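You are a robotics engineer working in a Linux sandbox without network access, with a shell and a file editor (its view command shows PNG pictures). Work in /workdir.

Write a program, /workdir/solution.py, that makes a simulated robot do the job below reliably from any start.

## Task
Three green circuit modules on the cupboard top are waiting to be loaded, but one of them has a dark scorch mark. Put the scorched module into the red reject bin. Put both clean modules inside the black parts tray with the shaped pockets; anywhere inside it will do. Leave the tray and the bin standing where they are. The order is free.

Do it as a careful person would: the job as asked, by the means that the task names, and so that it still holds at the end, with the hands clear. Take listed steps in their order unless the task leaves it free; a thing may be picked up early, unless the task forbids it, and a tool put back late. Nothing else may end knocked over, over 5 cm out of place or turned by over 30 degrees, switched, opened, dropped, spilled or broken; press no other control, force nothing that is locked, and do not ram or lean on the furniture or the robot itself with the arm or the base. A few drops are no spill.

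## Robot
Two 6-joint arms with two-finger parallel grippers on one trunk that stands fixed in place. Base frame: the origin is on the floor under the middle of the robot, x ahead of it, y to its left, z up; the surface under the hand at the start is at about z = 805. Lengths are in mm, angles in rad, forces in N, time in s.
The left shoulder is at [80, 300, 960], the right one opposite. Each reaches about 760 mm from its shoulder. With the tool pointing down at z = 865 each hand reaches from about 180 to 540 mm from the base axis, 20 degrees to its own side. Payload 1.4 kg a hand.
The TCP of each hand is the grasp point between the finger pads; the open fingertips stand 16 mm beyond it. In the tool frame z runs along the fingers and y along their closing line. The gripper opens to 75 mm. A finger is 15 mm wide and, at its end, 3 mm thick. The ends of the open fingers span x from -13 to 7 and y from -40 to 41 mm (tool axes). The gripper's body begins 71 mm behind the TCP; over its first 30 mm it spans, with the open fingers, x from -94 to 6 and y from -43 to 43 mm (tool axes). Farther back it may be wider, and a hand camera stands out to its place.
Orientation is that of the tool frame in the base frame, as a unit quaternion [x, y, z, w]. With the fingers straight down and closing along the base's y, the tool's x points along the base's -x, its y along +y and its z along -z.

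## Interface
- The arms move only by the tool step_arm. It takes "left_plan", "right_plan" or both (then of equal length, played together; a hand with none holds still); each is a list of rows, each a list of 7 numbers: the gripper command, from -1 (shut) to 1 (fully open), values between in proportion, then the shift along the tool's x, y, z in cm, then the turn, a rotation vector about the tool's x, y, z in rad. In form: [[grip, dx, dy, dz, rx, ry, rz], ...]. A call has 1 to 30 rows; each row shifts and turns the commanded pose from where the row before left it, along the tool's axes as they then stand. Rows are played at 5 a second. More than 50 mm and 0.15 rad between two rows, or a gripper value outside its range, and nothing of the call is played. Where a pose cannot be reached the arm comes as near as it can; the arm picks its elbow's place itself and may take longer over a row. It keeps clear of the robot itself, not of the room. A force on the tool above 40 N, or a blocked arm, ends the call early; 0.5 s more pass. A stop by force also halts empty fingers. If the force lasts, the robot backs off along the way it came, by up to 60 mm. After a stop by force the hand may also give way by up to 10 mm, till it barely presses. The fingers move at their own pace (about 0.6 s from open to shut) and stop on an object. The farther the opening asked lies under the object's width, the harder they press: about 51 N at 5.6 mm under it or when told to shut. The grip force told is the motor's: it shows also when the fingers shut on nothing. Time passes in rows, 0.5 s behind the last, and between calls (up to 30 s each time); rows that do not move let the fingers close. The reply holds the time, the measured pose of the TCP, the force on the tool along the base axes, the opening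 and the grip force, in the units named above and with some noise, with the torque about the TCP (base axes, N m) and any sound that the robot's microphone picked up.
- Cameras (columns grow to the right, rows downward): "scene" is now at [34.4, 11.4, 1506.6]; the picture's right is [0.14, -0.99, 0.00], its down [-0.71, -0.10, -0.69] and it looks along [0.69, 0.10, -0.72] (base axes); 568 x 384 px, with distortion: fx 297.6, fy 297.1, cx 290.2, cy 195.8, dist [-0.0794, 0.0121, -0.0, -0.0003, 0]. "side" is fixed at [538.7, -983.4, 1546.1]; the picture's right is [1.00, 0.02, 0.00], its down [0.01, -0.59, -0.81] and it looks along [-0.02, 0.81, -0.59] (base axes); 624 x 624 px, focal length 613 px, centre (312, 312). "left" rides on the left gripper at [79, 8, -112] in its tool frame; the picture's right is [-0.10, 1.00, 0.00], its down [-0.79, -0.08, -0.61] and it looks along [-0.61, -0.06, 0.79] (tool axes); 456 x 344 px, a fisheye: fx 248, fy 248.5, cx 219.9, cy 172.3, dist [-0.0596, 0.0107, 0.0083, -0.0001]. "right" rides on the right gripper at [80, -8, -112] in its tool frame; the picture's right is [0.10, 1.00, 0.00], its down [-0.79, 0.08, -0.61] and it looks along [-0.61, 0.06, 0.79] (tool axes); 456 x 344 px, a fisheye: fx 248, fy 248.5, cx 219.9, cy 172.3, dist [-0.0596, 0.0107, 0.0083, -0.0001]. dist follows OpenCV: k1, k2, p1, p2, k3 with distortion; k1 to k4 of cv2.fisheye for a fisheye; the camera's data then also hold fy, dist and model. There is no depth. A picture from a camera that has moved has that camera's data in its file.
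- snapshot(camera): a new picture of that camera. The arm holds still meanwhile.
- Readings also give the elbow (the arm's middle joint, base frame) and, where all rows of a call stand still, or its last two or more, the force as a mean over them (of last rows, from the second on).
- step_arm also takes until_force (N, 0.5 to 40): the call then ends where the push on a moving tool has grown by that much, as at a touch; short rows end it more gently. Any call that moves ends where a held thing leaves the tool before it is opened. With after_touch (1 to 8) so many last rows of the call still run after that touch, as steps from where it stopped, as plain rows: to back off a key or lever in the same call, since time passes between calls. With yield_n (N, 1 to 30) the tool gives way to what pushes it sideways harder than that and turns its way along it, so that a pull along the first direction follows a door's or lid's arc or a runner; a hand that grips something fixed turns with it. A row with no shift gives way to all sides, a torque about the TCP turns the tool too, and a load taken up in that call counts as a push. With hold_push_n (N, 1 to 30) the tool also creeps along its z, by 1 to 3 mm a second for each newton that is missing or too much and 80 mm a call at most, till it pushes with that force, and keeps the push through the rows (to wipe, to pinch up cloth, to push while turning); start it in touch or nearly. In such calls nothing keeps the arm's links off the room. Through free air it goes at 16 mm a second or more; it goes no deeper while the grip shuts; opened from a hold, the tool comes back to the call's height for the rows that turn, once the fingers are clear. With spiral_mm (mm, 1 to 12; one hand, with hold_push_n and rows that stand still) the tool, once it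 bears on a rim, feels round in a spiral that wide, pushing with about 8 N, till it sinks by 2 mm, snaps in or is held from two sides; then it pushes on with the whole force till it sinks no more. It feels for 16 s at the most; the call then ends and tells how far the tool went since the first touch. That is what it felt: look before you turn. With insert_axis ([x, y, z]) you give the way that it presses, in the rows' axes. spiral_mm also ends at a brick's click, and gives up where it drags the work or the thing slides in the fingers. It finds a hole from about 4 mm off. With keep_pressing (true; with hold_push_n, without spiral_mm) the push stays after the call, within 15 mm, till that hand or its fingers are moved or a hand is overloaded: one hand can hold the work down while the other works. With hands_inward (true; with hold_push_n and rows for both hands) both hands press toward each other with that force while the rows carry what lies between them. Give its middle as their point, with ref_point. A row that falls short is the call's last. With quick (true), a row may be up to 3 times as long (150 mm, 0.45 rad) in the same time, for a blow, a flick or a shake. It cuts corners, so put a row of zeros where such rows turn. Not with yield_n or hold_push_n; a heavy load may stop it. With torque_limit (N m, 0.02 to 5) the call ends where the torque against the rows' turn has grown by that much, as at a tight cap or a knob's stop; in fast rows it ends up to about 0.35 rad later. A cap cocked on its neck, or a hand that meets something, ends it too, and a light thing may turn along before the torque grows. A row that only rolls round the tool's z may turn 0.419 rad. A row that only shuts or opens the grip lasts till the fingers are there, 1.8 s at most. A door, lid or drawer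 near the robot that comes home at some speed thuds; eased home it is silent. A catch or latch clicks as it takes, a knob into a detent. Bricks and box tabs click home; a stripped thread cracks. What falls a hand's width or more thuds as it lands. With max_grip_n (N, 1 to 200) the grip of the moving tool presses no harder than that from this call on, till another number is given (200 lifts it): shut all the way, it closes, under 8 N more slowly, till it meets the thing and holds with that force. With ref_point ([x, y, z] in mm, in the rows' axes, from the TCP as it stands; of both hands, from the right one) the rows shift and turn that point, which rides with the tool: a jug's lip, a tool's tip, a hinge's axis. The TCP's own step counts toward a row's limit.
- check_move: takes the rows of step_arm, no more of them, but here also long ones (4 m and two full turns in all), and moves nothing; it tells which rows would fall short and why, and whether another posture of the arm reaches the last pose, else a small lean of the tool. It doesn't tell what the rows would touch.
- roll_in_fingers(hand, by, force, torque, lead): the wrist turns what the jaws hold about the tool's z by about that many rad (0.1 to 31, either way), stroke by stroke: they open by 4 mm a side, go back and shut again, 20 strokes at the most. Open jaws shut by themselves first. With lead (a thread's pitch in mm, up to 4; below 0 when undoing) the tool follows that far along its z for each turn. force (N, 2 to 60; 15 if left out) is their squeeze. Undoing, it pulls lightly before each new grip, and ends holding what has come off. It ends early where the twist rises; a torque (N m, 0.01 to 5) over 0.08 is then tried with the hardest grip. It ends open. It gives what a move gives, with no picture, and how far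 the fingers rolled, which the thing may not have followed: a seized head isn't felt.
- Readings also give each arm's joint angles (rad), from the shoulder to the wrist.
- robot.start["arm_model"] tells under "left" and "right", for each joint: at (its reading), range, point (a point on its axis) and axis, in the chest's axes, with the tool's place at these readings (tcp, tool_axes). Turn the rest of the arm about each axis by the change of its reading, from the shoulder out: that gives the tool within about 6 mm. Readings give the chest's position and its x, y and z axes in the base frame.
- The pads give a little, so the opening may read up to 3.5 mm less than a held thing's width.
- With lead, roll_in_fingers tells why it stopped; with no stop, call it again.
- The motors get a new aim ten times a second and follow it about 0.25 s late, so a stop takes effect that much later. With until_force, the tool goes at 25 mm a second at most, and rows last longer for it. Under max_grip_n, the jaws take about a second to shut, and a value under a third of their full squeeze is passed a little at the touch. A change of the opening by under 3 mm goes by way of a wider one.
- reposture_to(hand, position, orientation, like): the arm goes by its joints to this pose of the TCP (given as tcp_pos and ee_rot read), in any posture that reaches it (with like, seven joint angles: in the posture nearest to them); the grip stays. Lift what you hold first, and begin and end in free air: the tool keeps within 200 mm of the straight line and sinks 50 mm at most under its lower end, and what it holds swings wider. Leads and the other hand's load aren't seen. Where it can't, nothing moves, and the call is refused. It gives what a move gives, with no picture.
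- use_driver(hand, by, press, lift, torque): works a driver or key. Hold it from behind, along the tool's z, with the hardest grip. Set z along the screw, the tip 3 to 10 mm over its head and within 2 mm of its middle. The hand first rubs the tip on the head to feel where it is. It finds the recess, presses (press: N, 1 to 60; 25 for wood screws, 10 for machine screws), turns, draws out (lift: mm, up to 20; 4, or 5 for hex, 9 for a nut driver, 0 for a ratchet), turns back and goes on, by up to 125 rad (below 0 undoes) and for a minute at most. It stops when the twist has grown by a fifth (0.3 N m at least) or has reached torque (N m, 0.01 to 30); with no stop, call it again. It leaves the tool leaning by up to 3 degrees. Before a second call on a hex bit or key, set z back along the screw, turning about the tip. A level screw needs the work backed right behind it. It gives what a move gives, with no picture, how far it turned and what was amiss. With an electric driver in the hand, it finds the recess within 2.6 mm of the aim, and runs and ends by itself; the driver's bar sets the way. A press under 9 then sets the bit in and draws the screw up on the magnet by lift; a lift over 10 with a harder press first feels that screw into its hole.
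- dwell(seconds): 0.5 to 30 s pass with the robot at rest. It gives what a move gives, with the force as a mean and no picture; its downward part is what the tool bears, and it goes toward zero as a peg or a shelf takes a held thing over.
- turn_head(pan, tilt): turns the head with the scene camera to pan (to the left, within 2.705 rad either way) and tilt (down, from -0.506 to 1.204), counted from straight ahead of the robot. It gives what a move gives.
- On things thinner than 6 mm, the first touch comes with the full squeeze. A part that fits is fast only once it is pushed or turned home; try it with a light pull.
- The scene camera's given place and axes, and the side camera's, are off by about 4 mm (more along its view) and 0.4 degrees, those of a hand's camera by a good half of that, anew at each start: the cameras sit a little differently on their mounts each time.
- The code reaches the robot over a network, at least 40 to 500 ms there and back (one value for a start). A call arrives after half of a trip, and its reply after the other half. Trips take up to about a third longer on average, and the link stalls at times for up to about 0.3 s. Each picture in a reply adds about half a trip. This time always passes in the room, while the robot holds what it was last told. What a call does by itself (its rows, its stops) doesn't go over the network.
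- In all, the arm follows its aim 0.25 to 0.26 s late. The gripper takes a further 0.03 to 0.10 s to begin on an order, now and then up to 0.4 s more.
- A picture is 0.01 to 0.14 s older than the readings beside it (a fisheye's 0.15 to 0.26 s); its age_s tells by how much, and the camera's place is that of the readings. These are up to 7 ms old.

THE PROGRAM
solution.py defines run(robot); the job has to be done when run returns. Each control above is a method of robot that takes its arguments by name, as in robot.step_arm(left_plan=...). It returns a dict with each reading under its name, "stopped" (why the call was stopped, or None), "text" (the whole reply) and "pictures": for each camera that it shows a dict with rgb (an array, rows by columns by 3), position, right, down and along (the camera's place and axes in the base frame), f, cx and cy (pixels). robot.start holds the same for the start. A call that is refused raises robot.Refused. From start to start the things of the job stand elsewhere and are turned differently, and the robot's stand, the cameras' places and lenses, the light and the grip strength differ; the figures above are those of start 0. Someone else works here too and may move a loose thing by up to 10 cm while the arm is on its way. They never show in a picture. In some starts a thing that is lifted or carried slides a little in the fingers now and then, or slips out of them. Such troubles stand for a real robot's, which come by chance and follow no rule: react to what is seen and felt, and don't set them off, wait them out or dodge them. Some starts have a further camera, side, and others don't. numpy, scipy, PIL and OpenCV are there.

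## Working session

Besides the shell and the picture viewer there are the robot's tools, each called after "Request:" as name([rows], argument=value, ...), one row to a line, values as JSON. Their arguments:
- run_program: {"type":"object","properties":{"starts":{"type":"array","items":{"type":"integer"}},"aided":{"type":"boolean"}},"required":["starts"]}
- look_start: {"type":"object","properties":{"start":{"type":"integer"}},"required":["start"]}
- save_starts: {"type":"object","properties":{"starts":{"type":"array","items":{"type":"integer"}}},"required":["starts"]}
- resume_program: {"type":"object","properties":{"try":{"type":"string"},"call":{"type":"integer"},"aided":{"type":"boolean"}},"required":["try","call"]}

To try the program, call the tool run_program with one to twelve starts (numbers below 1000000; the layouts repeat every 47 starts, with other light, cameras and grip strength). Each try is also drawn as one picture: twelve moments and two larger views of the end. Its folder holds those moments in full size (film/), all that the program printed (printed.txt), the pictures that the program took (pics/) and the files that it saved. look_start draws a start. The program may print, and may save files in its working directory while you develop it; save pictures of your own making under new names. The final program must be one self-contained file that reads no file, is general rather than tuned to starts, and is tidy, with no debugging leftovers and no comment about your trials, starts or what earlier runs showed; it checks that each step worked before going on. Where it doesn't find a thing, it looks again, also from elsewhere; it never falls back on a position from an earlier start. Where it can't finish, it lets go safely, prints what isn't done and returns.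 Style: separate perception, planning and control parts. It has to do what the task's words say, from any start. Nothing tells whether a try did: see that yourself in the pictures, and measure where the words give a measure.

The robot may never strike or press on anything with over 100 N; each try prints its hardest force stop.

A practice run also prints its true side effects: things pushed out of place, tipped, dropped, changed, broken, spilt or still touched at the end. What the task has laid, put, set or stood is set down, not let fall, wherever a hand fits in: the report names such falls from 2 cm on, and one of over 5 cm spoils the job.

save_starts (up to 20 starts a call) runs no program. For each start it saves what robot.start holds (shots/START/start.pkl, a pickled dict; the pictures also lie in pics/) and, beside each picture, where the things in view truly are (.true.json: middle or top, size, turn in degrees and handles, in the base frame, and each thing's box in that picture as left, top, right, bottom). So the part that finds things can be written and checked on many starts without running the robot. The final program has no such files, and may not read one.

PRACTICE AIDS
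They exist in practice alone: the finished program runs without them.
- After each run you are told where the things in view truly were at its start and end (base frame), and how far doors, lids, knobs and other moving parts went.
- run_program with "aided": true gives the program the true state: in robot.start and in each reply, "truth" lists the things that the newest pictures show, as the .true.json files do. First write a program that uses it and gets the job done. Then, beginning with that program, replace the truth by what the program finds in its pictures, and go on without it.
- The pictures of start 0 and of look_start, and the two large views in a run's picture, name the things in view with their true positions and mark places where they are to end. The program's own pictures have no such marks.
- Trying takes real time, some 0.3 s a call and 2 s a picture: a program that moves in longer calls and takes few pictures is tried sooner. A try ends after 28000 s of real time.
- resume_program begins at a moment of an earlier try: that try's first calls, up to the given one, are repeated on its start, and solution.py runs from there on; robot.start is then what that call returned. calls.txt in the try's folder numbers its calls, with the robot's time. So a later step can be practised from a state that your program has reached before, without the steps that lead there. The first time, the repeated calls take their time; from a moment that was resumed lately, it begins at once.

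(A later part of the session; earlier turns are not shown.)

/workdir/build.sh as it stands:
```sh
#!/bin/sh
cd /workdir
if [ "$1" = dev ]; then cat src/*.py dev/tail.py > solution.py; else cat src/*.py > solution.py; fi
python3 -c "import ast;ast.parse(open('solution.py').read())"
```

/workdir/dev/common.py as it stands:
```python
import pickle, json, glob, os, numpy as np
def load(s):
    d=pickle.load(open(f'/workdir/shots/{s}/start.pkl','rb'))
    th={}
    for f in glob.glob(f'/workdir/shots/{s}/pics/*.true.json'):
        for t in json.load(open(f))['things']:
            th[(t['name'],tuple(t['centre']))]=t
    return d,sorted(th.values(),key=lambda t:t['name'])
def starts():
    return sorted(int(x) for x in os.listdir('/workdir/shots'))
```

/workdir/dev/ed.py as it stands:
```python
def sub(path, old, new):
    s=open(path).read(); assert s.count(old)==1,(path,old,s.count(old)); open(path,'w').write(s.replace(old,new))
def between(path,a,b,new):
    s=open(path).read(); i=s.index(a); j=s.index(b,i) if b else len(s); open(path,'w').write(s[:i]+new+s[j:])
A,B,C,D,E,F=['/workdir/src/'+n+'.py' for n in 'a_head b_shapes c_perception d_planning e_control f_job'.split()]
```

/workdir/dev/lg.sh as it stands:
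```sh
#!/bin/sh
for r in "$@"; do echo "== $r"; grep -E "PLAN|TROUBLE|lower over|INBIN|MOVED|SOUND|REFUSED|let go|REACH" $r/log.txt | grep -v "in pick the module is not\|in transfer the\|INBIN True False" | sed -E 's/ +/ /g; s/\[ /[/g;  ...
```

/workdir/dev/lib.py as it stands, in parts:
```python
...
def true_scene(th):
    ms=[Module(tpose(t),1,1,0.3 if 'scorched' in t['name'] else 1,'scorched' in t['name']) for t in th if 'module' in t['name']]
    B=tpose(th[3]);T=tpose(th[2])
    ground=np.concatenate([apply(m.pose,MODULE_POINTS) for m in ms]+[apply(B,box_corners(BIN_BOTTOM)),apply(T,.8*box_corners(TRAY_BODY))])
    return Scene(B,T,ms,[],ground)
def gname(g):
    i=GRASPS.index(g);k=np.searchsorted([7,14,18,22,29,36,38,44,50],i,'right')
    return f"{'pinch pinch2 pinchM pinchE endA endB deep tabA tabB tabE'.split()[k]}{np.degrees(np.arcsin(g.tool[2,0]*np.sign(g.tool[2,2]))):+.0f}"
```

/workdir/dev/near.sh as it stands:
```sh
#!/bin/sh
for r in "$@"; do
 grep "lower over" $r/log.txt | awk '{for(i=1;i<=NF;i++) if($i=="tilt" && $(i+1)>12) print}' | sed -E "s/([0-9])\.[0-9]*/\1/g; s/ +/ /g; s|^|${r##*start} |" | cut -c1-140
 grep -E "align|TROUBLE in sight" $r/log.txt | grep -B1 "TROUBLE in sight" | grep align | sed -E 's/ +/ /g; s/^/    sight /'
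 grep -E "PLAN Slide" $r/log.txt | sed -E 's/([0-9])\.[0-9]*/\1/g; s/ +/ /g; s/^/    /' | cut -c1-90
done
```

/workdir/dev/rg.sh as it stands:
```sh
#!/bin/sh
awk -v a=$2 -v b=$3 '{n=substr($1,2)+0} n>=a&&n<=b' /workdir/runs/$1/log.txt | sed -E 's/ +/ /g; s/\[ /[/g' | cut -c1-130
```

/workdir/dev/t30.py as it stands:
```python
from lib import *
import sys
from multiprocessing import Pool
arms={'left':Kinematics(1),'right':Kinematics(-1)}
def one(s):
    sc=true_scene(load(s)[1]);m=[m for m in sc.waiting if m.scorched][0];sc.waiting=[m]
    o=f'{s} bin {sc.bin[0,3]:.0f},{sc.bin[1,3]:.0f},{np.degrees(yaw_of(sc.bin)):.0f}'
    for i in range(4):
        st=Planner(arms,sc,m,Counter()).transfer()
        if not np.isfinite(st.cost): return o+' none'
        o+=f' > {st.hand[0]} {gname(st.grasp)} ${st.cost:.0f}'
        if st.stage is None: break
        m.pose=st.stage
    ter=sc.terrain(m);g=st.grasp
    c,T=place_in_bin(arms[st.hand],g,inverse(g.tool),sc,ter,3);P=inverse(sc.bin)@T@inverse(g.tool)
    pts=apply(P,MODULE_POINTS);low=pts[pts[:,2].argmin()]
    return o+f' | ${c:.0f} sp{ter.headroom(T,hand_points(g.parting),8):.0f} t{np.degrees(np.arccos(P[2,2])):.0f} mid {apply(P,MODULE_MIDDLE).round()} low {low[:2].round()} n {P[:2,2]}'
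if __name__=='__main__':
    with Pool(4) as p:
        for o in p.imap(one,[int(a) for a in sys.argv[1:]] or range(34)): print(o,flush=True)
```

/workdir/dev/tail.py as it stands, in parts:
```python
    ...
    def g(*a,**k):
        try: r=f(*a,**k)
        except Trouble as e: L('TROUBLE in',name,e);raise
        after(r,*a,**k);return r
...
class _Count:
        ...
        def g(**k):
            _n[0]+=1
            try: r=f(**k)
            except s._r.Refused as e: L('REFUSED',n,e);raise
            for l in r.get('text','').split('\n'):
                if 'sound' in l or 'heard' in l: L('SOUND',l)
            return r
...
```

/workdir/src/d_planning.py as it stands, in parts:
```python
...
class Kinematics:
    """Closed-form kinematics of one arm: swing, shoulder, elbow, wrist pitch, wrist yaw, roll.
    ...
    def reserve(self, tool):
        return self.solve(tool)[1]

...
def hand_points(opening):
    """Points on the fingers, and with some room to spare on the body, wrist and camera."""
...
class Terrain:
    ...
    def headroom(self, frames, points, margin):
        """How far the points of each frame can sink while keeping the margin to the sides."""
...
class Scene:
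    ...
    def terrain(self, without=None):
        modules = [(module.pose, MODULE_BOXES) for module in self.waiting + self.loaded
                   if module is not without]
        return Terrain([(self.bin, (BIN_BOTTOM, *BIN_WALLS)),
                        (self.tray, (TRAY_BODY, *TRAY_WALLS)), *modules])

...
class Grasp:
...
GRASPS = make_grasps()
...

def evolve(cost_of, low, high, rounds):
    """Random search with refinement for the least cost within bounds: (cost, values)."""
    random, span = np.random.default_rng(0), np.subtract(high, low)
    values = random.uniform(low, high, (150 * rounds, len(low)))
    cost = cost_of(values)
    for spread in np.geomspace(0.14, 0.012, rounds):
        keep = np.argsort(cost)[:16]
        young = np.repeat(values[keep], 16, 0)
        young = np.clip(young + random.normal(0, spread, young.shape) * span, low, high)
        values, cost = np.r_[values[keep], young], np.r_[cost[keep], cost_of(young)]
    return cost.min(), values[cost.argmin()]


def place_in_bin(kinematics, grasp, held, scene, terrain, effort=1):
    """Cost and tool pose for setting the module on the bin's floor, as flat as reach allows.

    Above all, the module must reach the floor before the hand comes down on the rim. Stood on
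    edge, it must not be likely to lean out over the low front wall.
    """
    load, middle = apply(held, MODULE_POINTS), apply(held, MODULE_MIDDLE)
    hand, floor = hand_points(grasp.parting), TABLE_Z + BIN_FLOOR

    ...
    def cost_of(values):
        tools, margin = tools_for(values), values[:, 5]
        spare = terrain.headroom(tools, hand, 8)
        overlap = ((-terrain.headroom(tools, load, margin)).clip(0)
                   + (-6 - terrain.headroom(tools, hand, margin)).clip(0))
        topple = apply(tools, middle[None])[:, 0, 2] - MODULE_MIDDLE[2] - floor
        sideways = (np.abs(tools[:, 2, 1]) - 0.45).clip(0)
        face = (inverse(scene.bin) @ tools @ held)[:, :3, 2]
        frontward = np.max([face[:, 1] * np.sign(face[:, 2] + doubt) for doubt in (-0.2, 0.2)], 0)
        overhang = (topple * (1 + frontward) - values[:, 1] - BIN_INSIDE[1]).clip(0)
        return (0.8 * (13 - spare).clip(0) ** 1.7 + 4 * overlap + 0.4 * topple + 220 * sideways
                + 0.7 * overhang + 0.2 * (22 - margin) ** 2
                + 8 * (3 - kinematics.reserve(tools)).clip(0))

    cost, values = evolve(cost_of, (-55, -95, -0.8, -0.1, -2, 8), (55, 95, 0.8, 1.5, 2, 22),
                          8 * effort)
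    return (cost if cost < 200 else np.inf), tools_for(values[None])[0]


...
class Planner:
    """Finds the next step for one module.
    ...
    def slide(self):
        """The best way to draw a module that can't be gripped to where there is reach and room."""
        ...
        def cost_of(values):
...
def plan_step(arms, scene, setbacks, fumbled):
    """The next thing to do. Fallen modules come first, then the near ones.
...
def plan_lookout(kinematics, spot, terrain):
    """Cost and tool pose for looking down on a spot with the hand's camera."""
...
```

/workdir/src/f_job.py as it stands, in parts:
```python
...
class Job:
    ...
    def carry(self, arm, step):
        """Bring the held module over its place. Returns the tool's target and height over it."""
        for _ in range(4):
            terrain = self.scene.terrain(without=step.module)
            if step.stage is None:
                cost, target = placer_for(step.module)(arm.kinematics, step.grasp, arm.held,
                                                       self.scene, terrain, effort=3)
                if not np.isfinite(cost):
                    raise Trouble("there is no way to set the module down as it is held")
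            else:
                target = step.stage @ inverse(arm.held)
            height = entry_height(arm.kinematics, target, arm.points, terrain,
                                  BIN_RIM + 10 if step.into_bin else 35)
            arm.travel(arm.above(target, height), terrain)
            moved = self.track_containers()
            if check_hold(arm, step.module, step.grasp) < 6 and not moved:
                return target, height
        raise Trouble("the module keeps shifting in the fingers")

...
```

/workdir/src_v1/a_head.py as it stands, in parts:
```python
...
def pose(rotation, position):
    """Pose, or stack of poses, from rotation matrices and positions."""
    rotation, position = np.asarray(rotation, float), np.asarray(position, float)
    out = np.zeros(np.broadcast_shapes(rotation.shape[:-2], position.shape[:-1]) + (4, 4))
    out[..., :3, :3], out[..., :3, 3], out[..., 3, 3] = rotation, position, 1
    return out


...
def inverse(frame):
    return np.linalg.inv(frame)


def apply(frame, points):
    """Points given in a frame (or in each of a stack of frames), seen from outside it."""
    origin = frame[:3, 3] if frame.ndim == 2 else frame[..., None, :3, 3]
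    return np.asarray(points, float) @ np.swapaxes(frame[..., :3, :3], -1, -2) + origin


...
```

```bash
cd /workdir/dev && cat > t32.py <<'E'
import lib
from lib import *
import sys,time
from multiprocessing import Pool
k=Kinematics(-1)
ev0=lib.evolve
def ev(cost_of, low, high, rounds,seed=0,n=150):
    random, span = np.random.default_rng(seed), np.subtract(high, low)
    values = random.uniform(low, high, (n * rounds, len(low)));cost = cost_of(values)
    for spread in np.geomspace(0.14, 0.012, rounds):
        keep = np.argsort(cost)[:16]
        young = np.repeat(values[keep], 16, 0)
        young = np.clip(young + random.normal(0, spread, young.shape) * span, low, high)
        values, cost = np.r_[values[keep], young], np.r_[cost[keep], cost_of(young)]
    return cost.min(), values[cost.argmin()]
def de(cost_of,low,high,rounds,pop=96):
    random=np.random.default_rng(0)
    values=random.uniform(low,high,(150*rounds,len(low)));cost=cost_of(values)
    keep=np.argsort(cost)[:pop];values,cost=values[keep],cost[keep]
    for _ in range(rounds*256//pop):
        elite=values[np.argsort(cost)[random.integers(pop//5,size=pop)]]
        a,b=values[random.integers(pop,size=(2,pop))]
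        young=np.clip(values+random.uniform(.3,.9,(pop,1))*(elite-values+a-b),low,high)
        c=cost_of(young);w=c<cost;values[w],cost[w]=young[w],c[w]
    return cost.min(),values[cost.argmin()]
V={'e8':lambda f,l,h,r:ev(f,l,h,8),'de8':lambda f,l,h,r:de(f,l,h,8,48),'e24':lambda f,l,h,r:ev(f,l,h,24),'3x8':lambda f,l,h,r:min((ev(f,l,h,8,s) for s in range(3)),key=lambda x:x[0]),'de24':lambda f,l,h,r:de(f,l,h,24),'3de8':lambda f,l,h,r:de(f,l,h,48,144)}
N={gname(g):g for g in GRASPS}
def one(a):
    s,gn=a;g=N[gn]
    sc=true_scene(load(s)[1]);m=[m for m in sc.waiting if m.scorched][0];sc.waiting=[m];ter=sc.terrain(m);R=[]
    for n,v in V.items():
        lib.evolve=v;t=time.process_time()
        c,T=place_in_bin(k,g,inverse(g.tool),sc,ter,3);P=inverse(sc.bin)@T@inverse(g.tool)
        R.append((c,ter.headroom(T,hand_points(g.parting),8),apply(P,[0,0,15])[2]-19,time.process_time()-t))
    return a,np.array(R)
if __name__=='__main__':
    A=[(0,'pinchM-12'),(2,'pinchE-12'),(3,'pinchM+0'),(5,'endA-12'),(8,'pinchE-25'),(12,'pinch2-12'),(13,'pinchE+0'),(19,'deep-12'),(23,'pinchE+0'),(27,'pinchE-25'),(29,'pinchE+0'),(31,'pinchE+0'),(32,'pinchM+0'),(33,'pinch2-12'),(22,'pinch2+0'),(6,'pinch2+0')]
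    print(list(V));S=[]
    with Pool(2) as p:
        for a,R in p.imap(one,A): print(a,' | '.join('$%.0f sp%.0f d%.0f'%tuple(r[:3]) for r in R));S.append(R)
    print(np.mean(S,0).T)
E
OMP_NUM_THREADS=1 python3 t32.py
```

```text
['e8', 'de8', 'e24', '3x8', 'de24', '3de8']
(0, 'pinchM-12') $24 sp14 d35 | $17 sp13 d36 | $15 sp17 d30 | $17 sp15 d30 | $15 sp13 d32 | $17 sp14 d36
(2, 'pinchE-12') $22 sp11 d42 | $28 sp10 d50 | $20 sp13 d41 | $22 sp11 d42 | $19 sp12 d39 | $19 sp12 d39
(3, 'pinchM+0') $46 sp15 d46 | $39 sp12 d46 | $44 sp15 d44 | $46 sp24 d44 | $37 sp22 d43 | $36 sp13 d40
(5, 'endA-12') $21 sp13 d49 | $20 sp13 d47 | $21 sp13 d48 | $21 sp13 d48 | $20 sp13 d47 | $20 sp13 d47
(8, 'pinchE-25') $35 sp9 d51 | $31 sp9 d51 | $32 sp9 d51 | $35 sp9 d51 | $30 sp9 d51 | $30 sp9 d51
(12, 'pinch2-12') $22 sp14 d39 | $19 sp12 d42 | $18 sp14 d33 | $18 sp16 d36 | $19 sp12 d42 | $19 sp12 d42
(13, 'pinchE+0') $33 sp9 d45 | $19 sp13 d40 | $24 sp13 d49 | $29 sp13 d43 | $18 sp12 d37 | $18 sp13 d38
(19, 'deep-12') $41 sp6 d45 | $32 sp8 d46 | $32 sp12 d53 | $38 sp12 d53 | $28 sp9 d46 | $28 sp9 d46
(23, 'pinchE+0') $37 sp17 d45 | $25 sp15 d44 | $29 sp17 d42 | $37 sp17 d45 | $25 sp17 d44 | $23 sp12 d46
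(27, 'pinchE-25') $23 sp13 d47 | $22 sp13 d46 | $18 sp12 d33 | $23 sp13 d47 | $22 sp13 d45 | $21 sp13 d45
(29, 'pinchE+0') $40 sp16 d42 | $38 sp19 d47 | $30 sp19 d45 | $40 sp16 d42 | $26 sp14 d45 | $35 sp11 d50
(31, 'pinchE+0') $28 sp10 d46 | $22 sp13 d49 | $22 sp13 d44 | $24 sp12 d46 | $23 sp13 d48 | $21 sp13 d47
(32, 'pinchM+0') $26 sp15 d47 | $23 sp12 d48 | $30 sp15 d47 | $26 sp15 d47 | $21 sp13 d47 | $21 sp15 d47
(33, 'pinch2-12') $14 sp18 d27 | $12 sp21 d25 | $12 sp19 d25 | $14 sp18 d27 | $12 sp22 d25 | $12 sp22 d25
(22, 'pinch2+0') $19 sp13 d34 | $14 sp13 d31 | $16 sp14 d32 | $19 sp13 d34 | $14 sp13 d30 | $14 sp13 d29
(6, 'pinch2+0') $35 sp13 d47 | $19 sp17 d45 | $22 sp18 d44 | $24 sp14 d47 | $19 sp14 d43 | $19 sp14 d43
[[29.26 23.87 24.11 27.03 21.68 22.06]
 [12.87 13.44 14.43 14.5  13.94 13.05]
 [42.97 43.23 41.31 42.63 41.44 41.89]
 [ 0.05  0.06  0.16  0.15  0.16  0.33]]
```

```bash
cd /workdir/dev && cp ../src/d_planning.py /tmp/d_before.py && python3 - <<'E'
from ed import *
between(D,'def evolve(','def place_in_bin(','''def evolve(cost_of, low, high, rounds):
    """Differential evolution toward the least cost within bounds: (cost, values)."""
    random, size = np.random.default_rng(0), 24 + 3 * rounds
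    values = random.uniform(low, high, (150 * rounds, len(low)))
    values = values[np.argsort(cost_of(values))[:size]]
    cost = cost_of(values)
    for _ in range(30 + 2 * rounds):
        leaders = values[np.argsort(cost)[random.integers(size // 5, size=size)]]
        a, b = values[random.integers(size, size=(2, size))]
        steps = random.uniform(0.3, 0.9, (size, 1)) * (leaders - values + a - b)
        young = np.clip(values + steps, low, high)
        young_cost = cost_of(young)
        better = young_cost < cost
        values[better], cost[better] = young[better], young_cost[better]
    return cost.min(), values[cost.argmin()]


''')
sub(D,'''        return (0.8 * (13 - spare).clip(0) ** 1.7 + 4 * overlap + 0.4 * topple + 220 * sideways
                + 0.7 * overhang + 0.2 * (22 - margin) ** 2
                + 8 * (3 - kinematics.reserve(tools)).clip(0))
''','''        return (0.8 * (13 - spare).clip(0) ** 1.7 + 4 * overlap + 220 * sideways
                + 0.4 * topple + 0.6 * (topple - 42).clip(0) + 0.7 * overhang
                + 0.2 * (22 - margin) ** 2 + 8 * (3 - kinematics.reserve(tools)).clip(0))
''')
E
cat > t33.py <<'E'
import lib
from lib import *
from t32 import ev
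from multiprocessing import Pool
import time
new=lib.evolve
arms={'left':Kinematics(1),'right':Kinematics(-1)}
def one(s):
    sc=true_scene(load(s)[1]);m=max(sc.waiting,key=lambda m:m.pose[0,3]);sc.waiting=[m];R=[]
    lib.evolve=new;p=Planner(arms,sc,m,Counter());ter=sc.terrain()
    for f in (ev,new):
        lib.evolve=f;t=time.process_time()
        R.append([min(p.slide().cost,300),min(plan_lookout(k,sc.bin[:3,3],ter)[0] for k in arms.values()),time.process_time()-t])
    return s,np.array(R)
if __name__=='__main__':
    S=[]
    with Pool(2) as p:
        for s,R in p.imap(one,(0,3,4,5,7,8,13,25,29,31,33,21,22,10,17,18)): print(s,R.T.ravel()[:4].round());S.append(R)
    print(np.mean(S,0))
E
OMP_NUM_THREADS=1 python3 t33.py; sed -i "s/ mid {apply(P,MODULE_MIDDLE).round()} low {low\[:2\].round()} n {P\[:2,2\]}/ side {T[2,1]:.2f} y {apply(P,MODULE_MIDDLE)[1]:.0f} drop {apply(P,[0,0,15])[2]-19:.0f}/" t30.py; OMP_NUM_THREADS=1 python3 t30.py
```

```text
0 [51. 51. 29. 27.]
3 [18. 18. 49. 48.]
4 [42. 42. 46. 45.]
5 [50. 51. 43. 42.]
7 [40. 38. 20. 19.]
8 [61. 60. 38. 36.]
13 [17. 17. 32. 34.]
25 [75. 73. 21. 18.]
29 [60. 60. 35. 33.]
31 [48. 48. 34. 33.]
33 [69. 68. 21. 21.]
21 [59. 59. 19. 18.]
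22 [28. 25. 23. 22.]
10 [40. 38. 33. 27.]
17 [24. 24. 27. 26.]
18 [25. 23. 22. 20.]
[[44.21 30.74  2.63]
 [43.42 29.36  2.75]]
0 bin 698,-438,-21 > r pinchM+0 $19 | $14 sp13 t45 side -0.05 y -9 drop 29
1 bin 676,-305,-96 > r pinch2+12 $12 | $10 sp13 t25 side -0.41 y -36 drop 26
2 bin 738,-220,177 > r pinchE+0 $33 | $20 sp12 t56 side -0.18 y 19 drop 38
3 bin 806,-152,-29 > r pinch+0 $63 > r pinch2+12 $41 | $39 sp13 t59 side -0.23 y -61 drop 41
4 bin 802,-375,25 > r deep+0 $113 | $46 sp6 t68 side -0.13 y 7 drop 48
5 bin 778,-421,135 > r endA+0 $78 | $25 sp13 t65 side 0.14 y 27 drop 48
6 bin 716,-147,72 > r pinch2+0 $23 | $22 sp16 t46 side -0.39 y 35 drop 43
7 bin 662,-183,156 > r pinch+12 $13 | $11 sp35 t25 side 0.41 y 36 drop 27
8 bin 761,-318,-3 > r pinchE-25 $57 | $40 sp9 t76 side -0.45 y -14 drop 51
9 bin 627,-319,14 > r pinch2+12 $6 | $5 sp13 t13 side -0.07 y 30 drop 13
10 bin 713,-316,103 > r pinchM+12 $29 | $22 sp15 t37 side -0.45 y 39 drop 39
11 bin 630,-145,4 > r pinch2+12 $8 | $6 sp15 t16 side -0.02 y 17 drop 12
12 bin 695,-226,-168 > r pinchM-12 $20 | $14 sp19 t55 side 0.00 y -33 drop 29
13 bin 716,-123,9 > r pinchE+0 $29 | $29 sp9 t53 side -0.28 y -26 drop 42
14 bin 775,-77,-152 > r pinch+0 $112 > l endA+0 $88 | $34 sp12 t72 side -0.45 y -57 drop 56
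15 bin 549,-469,-88 > r pinch+12 $5 | $3 sp18 t6 side 0.10 y -15 drop 7
16 bin 636,-318,23 > r pinch2+12 $8 | $6 sp16 t17 side -0.04 y 17 drop 14
17 bin 680,-501,-108 > r pinch2+0 $24 | $23 sp34 t43 side -0.45 y -42 drop 43
18 bin 682,-294,177 > r pinch+0 $35 > r pinch2+0 $12 | $12 sp13 t36 side -0.05 y -15 drop 25
19 bin 806,-372,-170 > r deep-12 $107 | $32 sp9 t78 side -0.07 y -46 drop 46
20 bin 646,-470,-161 > r pinch2+24 $12 | $7 sp15 t14 side -0.19 y -34 drop 16
21 bin 660,-184,3 > r pinch2+0 $10 | $10 sp13 t32 side -0.00 y 3 drop 21
22 bin 678,-174,-161 > r pinch2+0 $14 | $14 sp13 t40 side -0.11 y -30 drop 29
23 bin 763,-243,121 > r endA+24 $70 > r pinch2+12 $31 | $30 sp13 t44 side -0.37 y 16 drop 42
24 bin 613,-379,127 > r pinch+24 $11 | $4 sp16 t7 side 0.10 y 30 drop 9
25 bin 661,-200,-2 > r pinch2+12 $9 | $8 sp16 t20 side -0.06 y -7 drop 17
26 bin 634,-415,-49 > r pinch2+0 $7 | $6 sp15 t19 side 0.02 y -21 drop 13
27 bin 747,-351,-26 > r pinchM+12 $40 | $72 sp6 t49 side -0.50 y -44 drop 47
28 bin 677,-400,65 > r pinch+0 $26 | $22 sp13 t32 side 0.48 y 40 drop 34
29 bin 743,-362,86 > r pinchE+12 $50 | $28 sp13 t45 side -0.44 y 41 drop 44
30 bin 759,-178,-160 > r endA+0 $71 | $18 sp14 t61 side 0.00 y -36 drop 41
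31 bin 745,-290,12 > r pinchE+0 $40 | $27 sp12 t57 side -0.32 y 23 drop 45
32 bin 702,-40,92 > r pinch2+0 $32 | $32 sp12 t50 side -0.45 y 33 drop 46
33 bin 683,-329,-40 > r pinch2+0 $10 | $9 sp13 t31 side 0.00 y -16 drop 20
```

```bash
cd /workdir/dev && python3 - <<'E'
from ed import *
sub(D,'def evolve(cost_of, low, high, rounds):','def evolve(cost_of, low, high, rounds, seed=0):')
sub(D,'random, size = np.random.default_rng(0), 24','random, size = np.random.default_rng(seed), 24')
sub(D,'''    cost, values = evolve(cost_of, (-55, -95, -0.8, -0.1, -2, 8), (55, 95, 0.8, 1.5, 2, 22),
                          8 * effort)
''','''    low, high = (-55, -95, -0.8, -0.1, -2, 8), (55, 95, 0.8, 1.5, 2, 22)
    cost, values = min((evolve(cost_of, low, high, 8, seed) for seed in range(effort)),
                       key=lambda result: result[0])
''')
sub(F,'effort=3','effort=10')
E
sed -i 's/sc,ter,3)/sc,ter,10)/' t30.py; time OMP_NUM_THREADS=1 python3 t30.py 2 3 4 5 8 13 14 19 23 27 29 30 31 32; python3 - <<'E'
from lib import *
import time
arms={'left':Kinematics(1),'right':Kinematics(-1)}
sc=true_scene(load(0)[1]);ter=sc.terrain();g=GRASPS[9]
for f,h in((place_in_bin,'right'),(place_in_tray,'left')):
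    t=time.process_time();f(arms[h],g,inverse(g.tool),sc,ter,10);print(time.process_time()-t)
t=time.process_time();plan_step(arms,sc,Counter(),False);print(time.process_time()-t)
E
cd ..; ./build.sh dev
```

```text
2 bin 738,-220,177 > r pinchE+0 $33 | $22 sp11 t57 side -0.15 y 8 drop 37
3 bin 806,-152,-29 > r pinch+0 $63 > r pinch2+12 $41 | $39 sp13 t61 side -0.23 y -59 drop 41
4 bin 802,-375,25 > r deep+0 $113 | $47 sp6 t69 side -0.12 y 8 drop 47
5 bin 778,-421,135 > r endA+0 $78 | $25 sp13 t64 side 0.15 y 25 drop 48
8 bin 761,-318,-3 > r pinchE-25 $57 | $41 sp9 t76 side -0.45 y -13 drop 51
13 bin 716,-123,9 > r pinchE+0 $29 | $18 sp12 t55 side -0.14 y -26 drop 36
14 bin 775,-77,-152 > r pinch+0 $112 > l endA+0 $88 | $35 sp12 t73 side -0.45 y -56 drop 56
19 bin 806,-372,-170 > r deep-12 $107 | $34 sp9 t79 side -0.07 y -47 drop 46
23 bin 763,-243,121 > r endA+24 $70 > r pinch2+12 $31 | $30 sp13 t44 side -0.38 y 15 drop 42
27 bin 747,-351,-26 > r pinchM+12 $40 | $34 sp19 t62 side -0.23 y -58 drop 42
29 bin 743,-362,86 > r pinchE+12 $50 | $31 sp14 t43 side -0.40 y 43 drop 42
30 bin 759,-178,-160 > r endA+0 $71 | $18 sp14 t61 side -0.00 y -31 drop 41
31 bin 745,-290,12 > r pinchE+0 $40 | $26 sp13 t58 side -0.27 y 23 drop 43
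32 bin 702,-40,92 > r pinch2+0 $32 | $32 sp12 t50 side -0.45 y 33 drop 47
0.7028384219999999
0.06621489200000008
5.0523054
real	0m55.477s
user	1m39.314s
sys	0m4.990s
```

Request:
run_program(starts=[94,95,100,101,104,107,144,145,160,168,123,126], aided=true)

```text
start 94: the program ran to its end; ended at 352 s after 208 calls; force stops 0; side effects: none; picture: runs/050_start94/film.png
truly, at the start (base frame, mm): scorched control module middle [416.0, -345.0, 820.0], turned -84.0 degrees; red reject bin middle [698.0, -438.0, 867.0], turned -21.0 degrees; control module middle [496.0, -138.0, 820.0], turned 25.0 degrees; high parts tray middle [620.0, 211.0, 847.0], turned -173.0 degrees; control module middle [696.0, -121.0, 820.0], turned 50.0 degrees
truly, at the end (base frame, mm): scorched control module middle [701.0, -473.0, 824.0], turned 153.0 degrees; red reject bin middle [698.0, -438.0, 867.0], turned -21.0 degrees; control module middle [572.0, 292.0, 886.0], turned 52.0 degrees; high parts tray middle [620.0, 211.0, 847.0], turned -173.0 degrees; control module middle [581.0, 142.0, 886.0], turned 54.0 degrees
All three modules are sorted.

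start 95: the program ran to its end; ended at 287 s after 196 calls; force stops 0; side effects: none; picture: runs/050_start95/film.png
truly, at the start (base frame, mm): scorched control module middle [419.0, -331.0, 820.0], turned 139.0 degrees; red reject bin middle [676.0, -305.0, 867.0], turned -96.0 degrees; control module middle [439.0, -167.0, 820.0], turned 5.0 degrees; high parts tray middle [569.0, 224.0, 847.0], turned -132.0 degrees; control module middle [610.0, -160.0, 820.0], turned -90.0 degrees
truly, at the end (base frame, mm): scorched control module middle [651.0, -308.0, 824.0], turned -100.0 degrees; red reject bin middle [676.0, -305.0, 867.0], turned -96.0 degrees; control module middle [508.0, 229.0, 886.0], turned 3.0 degrees; high parts tray middle [569.0, 224.0, 847.0], turned -132.0 degrees; control module middle [623.0, 260.0, 886.0], turned 7.0 degrees
truly, parts that move: right stock cupboard door turns from 0 (shut) to 88 (open) degrees: 0 at the start, 0 to 0 on the way, 0 at the end
Looking again: the left arm stopped: stopped in row 2 (left hand): the held thing left the tool; the commanded pose is now the measured one.
All three modules are sorted.

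start 100: the program ran to its end; ended at 310 s after 171 calls; force stops 0; side effects: none; picture: runs/050_start100/film.png
truly, at the start (base frame, mm): scorched control module middle [377.0, -40.0, 820.0], turned 109.0 degrees; red reject bin middle [716.0, -147.0, 867.0], turned 72.0 degrees; control module middle [371.0, 113.0, 820.0], turned 12.0 degrees; high parts tray middle [577.0, 448.0, 847.0], turned 90.0 degrees; control module middle [639.0, 87.0, 820.0], turned 177.0 degrees
truly, at the end (base frame, mm): scorched control module middle [691.0, -149.0, 824.0], turned -124.0 degrees; red reject bin middle [716.0, -147.0, 867.0], turned 72.0 degrees; control module middle [506.0, 479.0, 885.0], turned 134.0 degrees; high parts tray middle [577.0, 448.0, 847.0], turned 90.0 degrees; control module middle [576.0, 389.0, 886.0], turned 125.0 degrees
truly, parts that move: middle stock cupboard door turns from 0 (shut) to 88 (open) degrees: 0 at the start, 0 to 0 on the way, 0 at the end
Looking again: the module is not where it was seen.
All three modules are sorted.

start 101: the program ran to its end; ended at 193 s after 134 calls; force stops 0; side effects: none; picture: runs/050_start101/film.png
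truly, at the start (base frame, mm): scorched control module middle [461.0, -116.0, 820.0], turned 93.0 degrees; red reject bin middle [662.0, -183.0, 867.0], turned 156.0 degrees; control module middle [431.0, 59.0, 820.0], turned 77.0 degrees; high parts tray middle [681.0, 482.0, 847.0], turned -85.0 degrees; control module middle [683.0, 69.0, 820.0], turned 44.0 degrees
truly, at the end (base frame, mm): scorched control module middle [649.0, -208.0, 824.0], turned -21.0 degrees; red reject bin middle [662.0, -183.0, 867.0], turned 156.0 degrees; control module middle [604.0, 449.0, 886.0], turned 148.0 degrees; high parts tray middle [681.0, 482.0, 847.0], turned -85.0 degrees; control module middle [712.0, 400.0, 886.0], turned 100.0 degrees
truly, parts that move: middle stock cupboard door turns from 0 (shut) to 88 (open) degrees: 0 at the start, 0 to 0 on the way, 0 at the end
All three modules are sorted.

start 104: the program ran to its end; ended at 342 s after 232 calls; force stops 0; side effects: none; picture: runs/050_start104/film.png
truly, at the start (base frame, mm): scorched control module middle [482.0, -192.0, 820.0], turned 149.0 degrees; red reject bin middle [713.0, -316.0, 867.0], turned 103.0 degrees; control module middle [504.0, 54.0, 820.0], turned -4.0 degrees; high parts tray middle [612.0, 375.0, 847.0], turned -176.0 degrees; control module middle [644.0, 22.0, 820.0], turned -150.0 degrees
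truly, at the end (base frame, mm): scorched control module middle [700.0, -333.0, 824.0], turned -75.0 degrees; red reject bin middle [713.0, -316.0, 867.0], turned 103.0 degrees; control module middle [570.0, 299.0, 886.0], turned 51.0 degrees; high parts tray middle [612.0, 375.0, 847.0], turned -176.0 degrees; control module middle [619.0, 426.0, 886.0], turned 138.0 degrees
Looking again: the module is not where it was seen.
All three modules are sorted.

start 107: the program ran to its end; ended at 397 s after 275 calls; force stops 1, the hardest at 40 N; side effects: none; picture: runs/050_start107/film.png
truly, at the start (base frame, mm): scorched control module middle [407.0, -98.0, 820.0], turned -162.0 degrees; red reject bin middle [716.0, -123.0, 867.0], turned 9.0 degrees; control module middle [356.0, 80.0, 820.0], turned -81.0 degrees; high parts tray middle [600.0, 505.0, 847.0], turned 120.0 degrees; control module middle [606.0, 113.0, 820.0], turned -59.0 degrees
truly, at the end (base frame, mm): scorched control module middle [718.0, -143.0, 824.0], turned 180.0 degrees; red reject bin middle [716.0, -123.0, 867.0], turned 9.0 degrees; control module middle [528.0, 507.0, 886.0], turned 70.0 degrees; high parts tray middle [600.0, 505.0, 847.0], turned 120.0 degrees; control module middle [596.0, 595.0, 886.0], turned 69.0 degrees
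truly, parts that move: middle stock cupboard door turns from 0 (shut) to 88 (open) degrees: 0 at the start, 0 to 0 on the way, 0 at the end
Looking again: something is in the way of the module.
Looking again: the right arm stopped: stopped in row 10 (right hand): the held thing left the tool; the commanded pose is now the measured one.
Looking again: the module is not in the fingers as it should be.
All three modules are sorted.

start 144: the program ran to its end; ended at 272 s after 183 calls; force stops 0; side effects: none; picture: runs/050_start144/film.png
truly, at the start (base frame, mm): scorched control module middle [411.0, -102.0, 820.0], turned 72.0 degrees; red reject bin middle [806.0, -152.0, 867.0], turned -29.0 degrees; control module middle [399.0, 119.0, 820.0], turned 178.0 degrees; high parts tray middle [602.0, 461.0, 847.0], turned -16.0 degrees; control module middle [601.0, 67.0, 820.0], turned -156.0 degrees
truly, at the end (base frame, mm): scorched control module middle [775.0, -202.0, 841.0], turned -154.0 degrees; red reject bin middle [806.0, -152.0, 867.0], turned -29.0 degrees; control module middle [520.0, 422.0, 886.0], turned 122.0 degrees; high parts tray middle [602.0, 461.0, 847.0], turned -16.0 degrees; control module middle [629.0, 525.0, 886.0], turned -174.0 degrees
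truly, parts that move: middle stock cupboard door turns from 0 (shut) to 88 (open) degrees: 0 at the start, 0 to 0 on the way, 0 at the end
All three modules are sorted.

start 145: the program ran to its end; ended at 334 s after 224 calls; force stops 0; side effects: none; picture: runs/050_start145/film.png
truly, at the start (base frame, mm): scorched control module middle [446.0, -392.0, 820.0], turned -137.0 degrees; red reject bin middle [802.0, -375.0, 867.0], turned 25.0 degrees; control module middle [468.0, -227.0, 820.0], turned -122.0 degrees; high parts tray middle [609.0, 213.0, 847.0], turned -97.0 degrees; control module middle [684.0, -138.0, 820.0], turned 118.0 degrees
truly, at the end (base frame, mm): scorched control module middle [809.0, -370.0, 824.0], turned -67.0 degrees; red reject bin middle [802.0, -375.0, 867.0], turned 25.0 degrees; control module middle [550.0, 257.0, 886.0], turned 126.0 degrees; high parts tray middle [609.0, 213.0, 847.0], turned -97.0 degrees; control module middle [604.0, 150.0, 886.0], turned 117.0 degrees
Looking again: the module is out of reach for this grasp.
All three modules are sorted.

start 160: the program ran to its end; ended at 277 s after 184 calls; force stops 0; side effects: none; picture: runs/050_start160/film.png
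truly, at the start (base frame, mm): scorched control module middle [369.0, -381.0, 820.0], turned -89.0 degrees; red reject bin middle [806.0, -372.0, 867.0], turned -170.0 degrees; control module middle [437.0, -149.0, 820.0], turned 121.0 degrees; high parts tray middle [583.0, 282.0, 847.0], turned -134.0 degrees; control module middle [637.0, -158.0, 820.0], turned -76.0 degrees
truly, at the end (base frame, mm): scorched control module middle [811.0, -347.0, 824.0], turned -75.0 degrees; red reject bin middle [806.0, -372.0, 867.0], turned -170.0 degrees; control module middle [503.0, 295.0, 886.0], turned -178.0 degrees; high parts tray middle [583.0, 282.0, 847.0], turned -135.0 degrees; control module middle [633.0, 352.0, 886.0], turned 0.0 degrees
Looking again: the module is not where it was seen.
All three modules are sorted.

start 168: the program ran to its end; ended at 297 s after 206 calls; force stops 0; side effects: none; picture: runs/050_start168/film.png
truly, at the start (base frame, mm): scorched control module middle [385.0, -267.0, 820.0], turned -101.0 degrees; red reject bin middle [747.0, -351.0, 867.0], turned -26.0 degrees; control module middle [482.0, -126.0, 820.0], turned -92.0 degrees; high parts tray middle [562.0, 244.0, 847.0], turned -88.0 degrees; control module middle [623.0, -91.0, 820.0], turned 171.0 degrees
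truly, at the end (base frame, mm): scorched control module middle [721.0, -399.0, 824.0], turned -126.0 degrees; red reject bin middle [747.0, -351.0, 867.0], turned -26.0 degrees; control module middle [480.0, 273.0, 884.0], turned 137.0 degrees; high parts tray middle [562.0, 244.0, 847.0], turned -88.0 degrees; control module middle [574.0, 192.0, 886.0], turned 138.0 degrees
All three modules are sorted.

start 123: the program ran to its end; ended at 667 s after 324 calls; force stops 0; side effects: none; picture: runs/050_start123/film.png
truly, at the start (base frame, mm): scorched control module middle [450.0, -218.0, 820.0], turned -145.0 degrees; red reject bin middle [743.0, -362.0, 867.0], turned 86.0 degrees; control module middle [523.0, -68.0, 820.0], turned 1.0 degrees; high parts tray middle [708.0, 277.0, 847.0], turned 171.0 degrees; control module middle [718.0, -85.0, 820.0], turned -87.0 degrees
truly, at the end (base frame, mm): scorched control module middle [719.0, -360.0, 824.0], turned 163.0 degrees; red reject bin middle [743.0, -362.0, 867.0], turned 86.0 degrees; control module middle [659.0, 288.0, 886.0], turned 38.0 degrees; high parts tray middle [708.0, 277.0, 847.0], turned 171.0 degrees; control module middle [681.0, 403.0, 886.0], turned 76.0 degrees
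All three modules are sorted.

start 126: the program ran to its end; ended at 200 s after 130 calls; force stops 0; side effects: none; picture: runs/050_start126/film.png
truly, at the start (base frame, mm): scorched control module middle [391.0, -97.0, 820.0], turned 120.0 degrees; red reject bin middle [702.0, -40.0, 867.0], turned 92.0 degrees; control module middle [397.0, 156.0, 820.0], turned -2.0 degrees; high parts tray middle [538.0, 469.0, 847.0], turned -9.0 degrees; control module middle [655.0, 149.0, 820.0], turned 174.0 degrees
truly, at the end (base frame, mm): scorched control module middle [684.0, -38.0, 824.0], turned -109.0 degrees; red reject bin middle [702.0, -40.0, 867.0], turned 92.0 degrees; control module middle [471.0, 411.0, 886.0], turned 36.0 degrees; high parts tray middle [538.0, 469.0, 847.0], turned -9.0 degrees; control module middle [549.0, 520.0, 886.0], turned -144.0 degrees
truly, parts that move: middle stock cupboard door turns from 0 (shut) to 88 (open) degrees: 0 at the start, 0 to 0 on the way, 0 at the end
All three modules are sorted.
```

```bash
cd /workdir; dev/near.sh runs/050_* | grep lower; dev/lg.sh runs/050_start107 runs/050_start123
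```

```text
100 [51] lower over 4 pred [ 683 -147 872] yaw -118 tilt 51 low 812 true ([678, -154, 868], -109, 46, [809, 928])
101 [79] lower over -2 pred [ 659 -213 845] yaw -22 tilt 24 low 808 true ([651, -210, 845], -21, 23, [809, 881])
104 [134] lower over 0 pred [ 685 -321 863] yaw -77 tilt 39 low 808 true ([689, -328, 866], -84, 40, [809, 923])
107 [76] lower over 37 pred [ 741 -149 890] yaw -168 tilt 58 low 839 true ([725, -146, 859], -161, 54, [809, 908])
107 [160] lower over 16 pred [ 738 -147 876] yaw -167 tilt 52 low 825 true ([724, -144, 860], -160, 51, [809, 911])
123 [42] lower over 9 pred [ 711 -364 877] yaw 164 tilt 54 low 820 true ([707, -354, 867], 177, 54, [809, 925])
126 [40] lower over -0 pred [672 -46 872] yaw -99 tilt 58 low 808 true ([673, -47, 873], -83, 56, [809, 937])
144 [122] lower over 10 pred [ 776 -218 877] yaw -133 tilt 77 low 818 true ([770, -212, 866], -109, 71, [809, 923])
145 [55] lower over 5 pred [ 784 -375 876] yaw -78 tilt 77 low 814 true ([778, -381, 871], -85, 73, [809, 934])
160 [51] lower over 11 pred [ 781 -331 889] yaw -78 tilt 79 low 821 true ([774, -325, 877], -92, 78, [809, 946])
168 [41] lower over 6 pred [ 727 -400 873] yaw -127 tilt 54 low 814 true ([728, -404, 868], -117, 53, [809, 926])
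94 [43] lower over -10 pred [ 707 -464 851] yaw 164 tilt 65 low 800 true ([706, -473, 860], 175, 65, [809, 912])
95 [40] lower over -0 pred [ 648 -296 851] yaw -101 tilt 30 low 804 true ([644, -312, 851], -100, 25, [809, 894])
== runs/050_start107
[8] left c [356 82 805 -80] $8 pinch+12 None
[36] lower over -0.6799060895287994 pred [529 524 885] yaw 71 tilt 1 low 869 true ([527, 507, 886], 70, 1, [871, 902])
[44] right S [409 -97 805 -161] $49 pinchE+0 None
[76] lower over 37.0875693096275 pred [741 -149 890] yaw -168 tilt 58 low 839 true ([725, -146, 859], -161, 54, [809, 908])
[77] TROUBLE in transfer something is in the way of the module
[86] lower over 1.0848310569210753 pred [409 -98 820] yaw -162 tilt 1 low 805 true ([406, -100, 820], -162, 0, [805, 835])
[90] let go
[94] right S [407 -99 805 -161] $39 pinchE+0 None
[112] TROUBLE in follow the right arm stopped: stopped in row 10 (right hand): the held thing left the tool; the commanded pose is now the measured on
[117] let go
[121] right S [447 -89 805 -167 ] $42 pinchE+12 None
[160] lower over 16.52544072205876 pred [738 -147 876] yaw -167 tilt 52 low 825 true ([724, -144, 860], -160, 51, [809, 911])
[161] TROUBLE in follow the right arm stopped: stopped in row 2 (right hand): the force on the tool passed its limit at 40 N (the readings are from af
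[167] INBIN True True
[171] left c [608 116 805 -58] $83 endA+42 [487 79 805 -39 ]
[188] TROUBLE in check_hold not in the fingers as it should be
[189] TROUBLE in follow the left arm stopped: stopped in row 1 (left hand): the held thing left the tool; the commanded pose is now the measured one
[189] TROUBLE in let_go the left arm stopped: stopped in row 1 (left hand): the held thing left the tool; the commanded pose is now the measured one
[194] let go
[198] left c [615 123 805 -58] $85 endA+42 [487 79 805 -39 ]
[230] lower over -1.273597995177056 pred [491 79 818] yaw -39 tilt 1 low 802 true ([489, 73, 820], -39, 0, [805, 835])
[238] left c [490 75 805 -38] $27 pinch+42 None
[267] lower over 7.525838938561719 pred [602 612 890] yaw 69 tilt 3 low 872 true ([601, 596, 888], 69, 2, [871, 905])
[275] none
== runs/050_start123
[8] right S [452 -220 805 -145] $69 pinchE+0 None
[42] lower over 9.98550542292844 pred [711 -364 877] yaw 164 tilt 54 low 820 true ([707, -354, 867], 177, 54, [809, 925])
[49] INBIN True True
[53] left c [526 -68 805 1] $17 pinch+34 None
[81] lower over -1.6911646721190436 pred [663 286 884] yaw 40 tilt 1 low 868 true ([662, 285, 887], 40, 1, [871, 904])
[89] Slide right c [725 -85 805 -86] $101 [12 -48 0 ] hook [-6 72 -68] [-64 -26 4]
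[105] Slide right c [747 -148 805 -83] $95 [12 -48 0 ] hook [-0 66 -74] [-63 -17 4 ]
[121] Slide right c [763 -211 805 -80] $116 [-170 0 0] press [-26 70 -65] [-12 -14 17 ]
[136] Slide right c [570 -213 805 -78] $64 [0 50 0] hook [-0 -4 -99] [64 -16 2]
[151] Slide right c [572 -148 805 -78] $66 [-0 -50 0] hook [-2 -22 -97] [-71 11 2]
[165] Slide right c [567 -195 805 -75] $65 [-12 48 0 ] hook [-0 -12 -99] [68 2 2]
[179] Slide right c [550 -135 805 -74] $64 [12 -48 0 ] hook [2 11 -99] [-61 0 2]
[192] Slide right c [569 -196 805 -75] $64 [-12 48 0 ] hook [-0 -10 -99] [64 1 2]
[206] Slide right c [554 -138 805 -73] $64 [-12 48 0 ] hook [-0 -7 -99] [68 -2 2]
[219] right c [537 -77 805 -73] $143 endA+34 [516 -103 805 28]
[249] lower over -4.042430628789475 pred [517 -100 815] yaw 28 tilt 2 low 798 true ([519, -104, 820], 29, 0, [805, 835])
[258] Slide right c [522 -104 805 28] $63 [-12 48 0 ] hook [0 -0 -100] [-22 -83 2 ]
[270] Slide left c [508 -53 805 28] $65 [25 -43 0 ] hook [3 11 -99] [1 84 2]
[284] left c [538 -84 805 37] $114 endB+42 None
[316] lower over -4.262462697875435 pred [685 401 886] yaw 78 tilt 5 low 866 true ([684, 402, 886], 78, 1, [870, 903])
[324] none
```

```bash
cd /workdir && dev/rg.sh 050_start107 47 78 | grep -v "align\|settle"; echo; dev/rg.sh 050_start107 150 166
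```

```text
[47] sight shift [1.3 -5.3 0.3] skew [1.8 2.8 2. ]
[48] move 3 [451.3 -131. 855.5] lag [-1.1 -1. -6. ] F [8.5, 2.3, -0.4] w 46.0
[50] sight shift [2. -7.6 -2.2] skew [1.6 3.2 2.2]
[51] move 2 [454.5 -130.5 843.1] lag [1.4 -1.3 -0. ] F [3.1, 1.5, 0.6] w 46.0
[52] move 1 [452.9 -130.2 838.7] lag [1.5 -1.4 -1.5] F [6.5, 2.3, 0.5] w 46.0
[54] sight shift [2.3 -8. -1.9] skew [1.7 3. 2.2]
[55] move 2 [451.7 -131.2 835.4] lag [0. -2. -5.1] F [4.6, 2.2, -0.1] w 21.9
[56] move 4 [452.7 -131.1 830.5] lag [1. -1.9 5. ] F [7.8, 3.0, 4.3] w 21.9
[57] move 2 [452.6 -131.3 830.6] lag [0.9 -2.1 5.1] F [4.7, 1.1, 1.7] w 15.5
[58] move 3 [450.2 -132.2 842.1] lag [-1.5 -3. -10.4] F [-0.8, -0.5, -2.7] w 15.5
[59] move 2 [451. -132.4 869.8] lag [-0.7 -3.2 -10.7] F [-0.7, -1.1, -3.0] w 15.5
[61] fingers m0.80 [0. 0.4 -2.5 -0.4 0.2 0. ]
[61] hold slid 3.445762095000024 w 15.5
[62] move 26 [730.5 -191.8 1029.9] lag [-3.6 0.9 -4.3] F [-2.6, 0.7, -1.6] w 15.4
[66] fingers m0.62 [5.3 -0. 4. -0.1 0.1 -0.3]
[66] hold slid 5.999665048631741 w 15.4
[67] move 4 [734.7 -192.2 1009.4] lag [-3. 0.4 -1.2] F [-14.0, -3.1, -3.7] w 15.4
[68] move 4 [737.5 -192.5 984.2] lag [-3.7 -0.4 -2.7] F [-13.4, -2.2, -3.0] w 15.4
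[69] move 4 [742.3 -190.4 967.5] lag [-2.3 0.7 4.4] F [-13.5, -3.7, -2.5] w 15.4
[70] move 4 [741.8 -190.3 935.8] lag [-4.4 0.8 -3.6] F [-4.7, -0.9, -1.6] w 15.4
[71] move 4 [747.5 -190.5 922.4] lag [-1.4 0.5 6.8] F [3.2, 1.2, 2.6] w 15.4
[72] move 2 [753.2 -187.2 920.1] lag [4.4 3.5 16.4] F [-1.6, 0.1, 3.0] w 15.4
[73] move 2 [755.2 -186.9 919.4] lag [8.9 5.1 27.8] F [-2.1, -0.2, 2.3] w 15.4
[74] move 1 [754.3 -187.9 934.7] lag [8. 4.1 27.3] F [-12.4, -1.6, -0.9] w 15.4
[76] lower over 37.0875693096275 pred [741.5 -149.9 890.9] yaw -168 tilt 58 low 839 true ([725.0, -146.0, 859.0], -161.0, 54, [809
[77] move 9 [727.5 -195.4 1022.1] lag [-3.6 -0.3 -22. ] F [-3.2, -0.4, -5.2] w 15.4
[77] TROUBLE in transfer something is in the way of the module
[78] move 2 [727.6 -195.4 1022.3] lag [-3.5 -0.3 -21.8] F [-4.1, -1.3, -4.0] w 15.4

[150] fingers m0.69 [0.3 -0. 0. -0.1 -0.2 -0.1]
[150] hold slid 0.48092085971796905 w 15.6
[151] move 4 [734.4 -187.8 1008.9] lag [-4.1 0.3 -4.6] F [-12.1, -2.4, -3.3] w 15.6
[152] move 4 [739.1 -187.3 991.4] lag [-3.2 0.5 1.8] F [-13.6, -2.1, -2.5] w 15.6
[153] move 4 [738.5 -188. 946.4] lag [-5.7 -0.4 -19.4] F [12.2, 3.1, -0.6] w 15.6
[154] move 4 [744. -187. 939.5] lag [-4.2 -0.4 -2.4] F [-3.5, -0.6, -0.6] w 15.6
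[155] move 4 [744.9 -186.9 915. ] lag [-5. -0.8 -3. ] F [-11.5, -1.9, -0.7] w 15.6
[156] move 2 [750. -185.3 913.9] lag [-1.2 0.3 7.8] F [-13.0, -3.4, -2.2] w 15.6
[157] move 2 [755.1 -183.7 913.9] lag [4.8 2.1 19.9] F [9.9, 2.0, 3.2] w 15.6
[158] move 1 [753.9 -184.2 916.5] lag [3.7 1.6 14.6] F [-12.9, -2.7, -0.4] w 15.6
[160] lower over 16.52544072205876 pred [738.8 -147.8 876.7] yaw -167 tilt 52 low 825 true ([724.0, -144.0, 860.0], -160.0, 51, [8
[161] TROUBLE in follow the right arm stopped: stopped in row 2 (right hand): the force on the tool passed its limit at 40 N (the 
[162] move 2 [751.1 -184.9 906.9] lag [1.6 -0.4 12.8] F [7.3, 2.1, 0.1] w 28.7
[163] move 3 [737.6 -186.2 925.8] lag [-0.3 -1.1 -0.1] F [16.3, 3.8, 1.9] w 28.7
[164] move 10 [719.6 -189.2 1118.7] lag [-4.6 -1. 5.3] F [-5.2, -1.6, -3.6] w 28.7
[165] move 23 [658.6 -178.1 1046. ] lag [-1.5 2.1 11.2] F [12.8, 0.2, 5.3] w 74.6
```

```bash
cd /workdir && grep -h "passed its limit" runs/050_start107/log.txt | cut -c1-500; grep -l "passed its limit" runs/*/log.txt; grep -h "lower over" runs/03[6-9]*/log.txt runs/049*/log.txt runs/050*/log.txt | awk '{t=0;for(i=1;i<=NF;i++) if($i=="tilt") t=$(i+1); k=(t>12)?"bin":"flat"; v=$4+0; if(v>12) print k, int(v)}' | sort | tr '\n' ' '
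```

```text
[161] TROUBLE in follow the right arm stopped: stopped in row 2 (right hand): the force on the tool passed its limit at 40 N (the readings are from after the stop); the commanded pose is now the measured one
runs/033_start31/log.txt
runs/050_start107/log.txt
bin 12 bin 12 bin 13 bin 14 bin 15 bin 16 bin 18 bin 37 flat 14 
```

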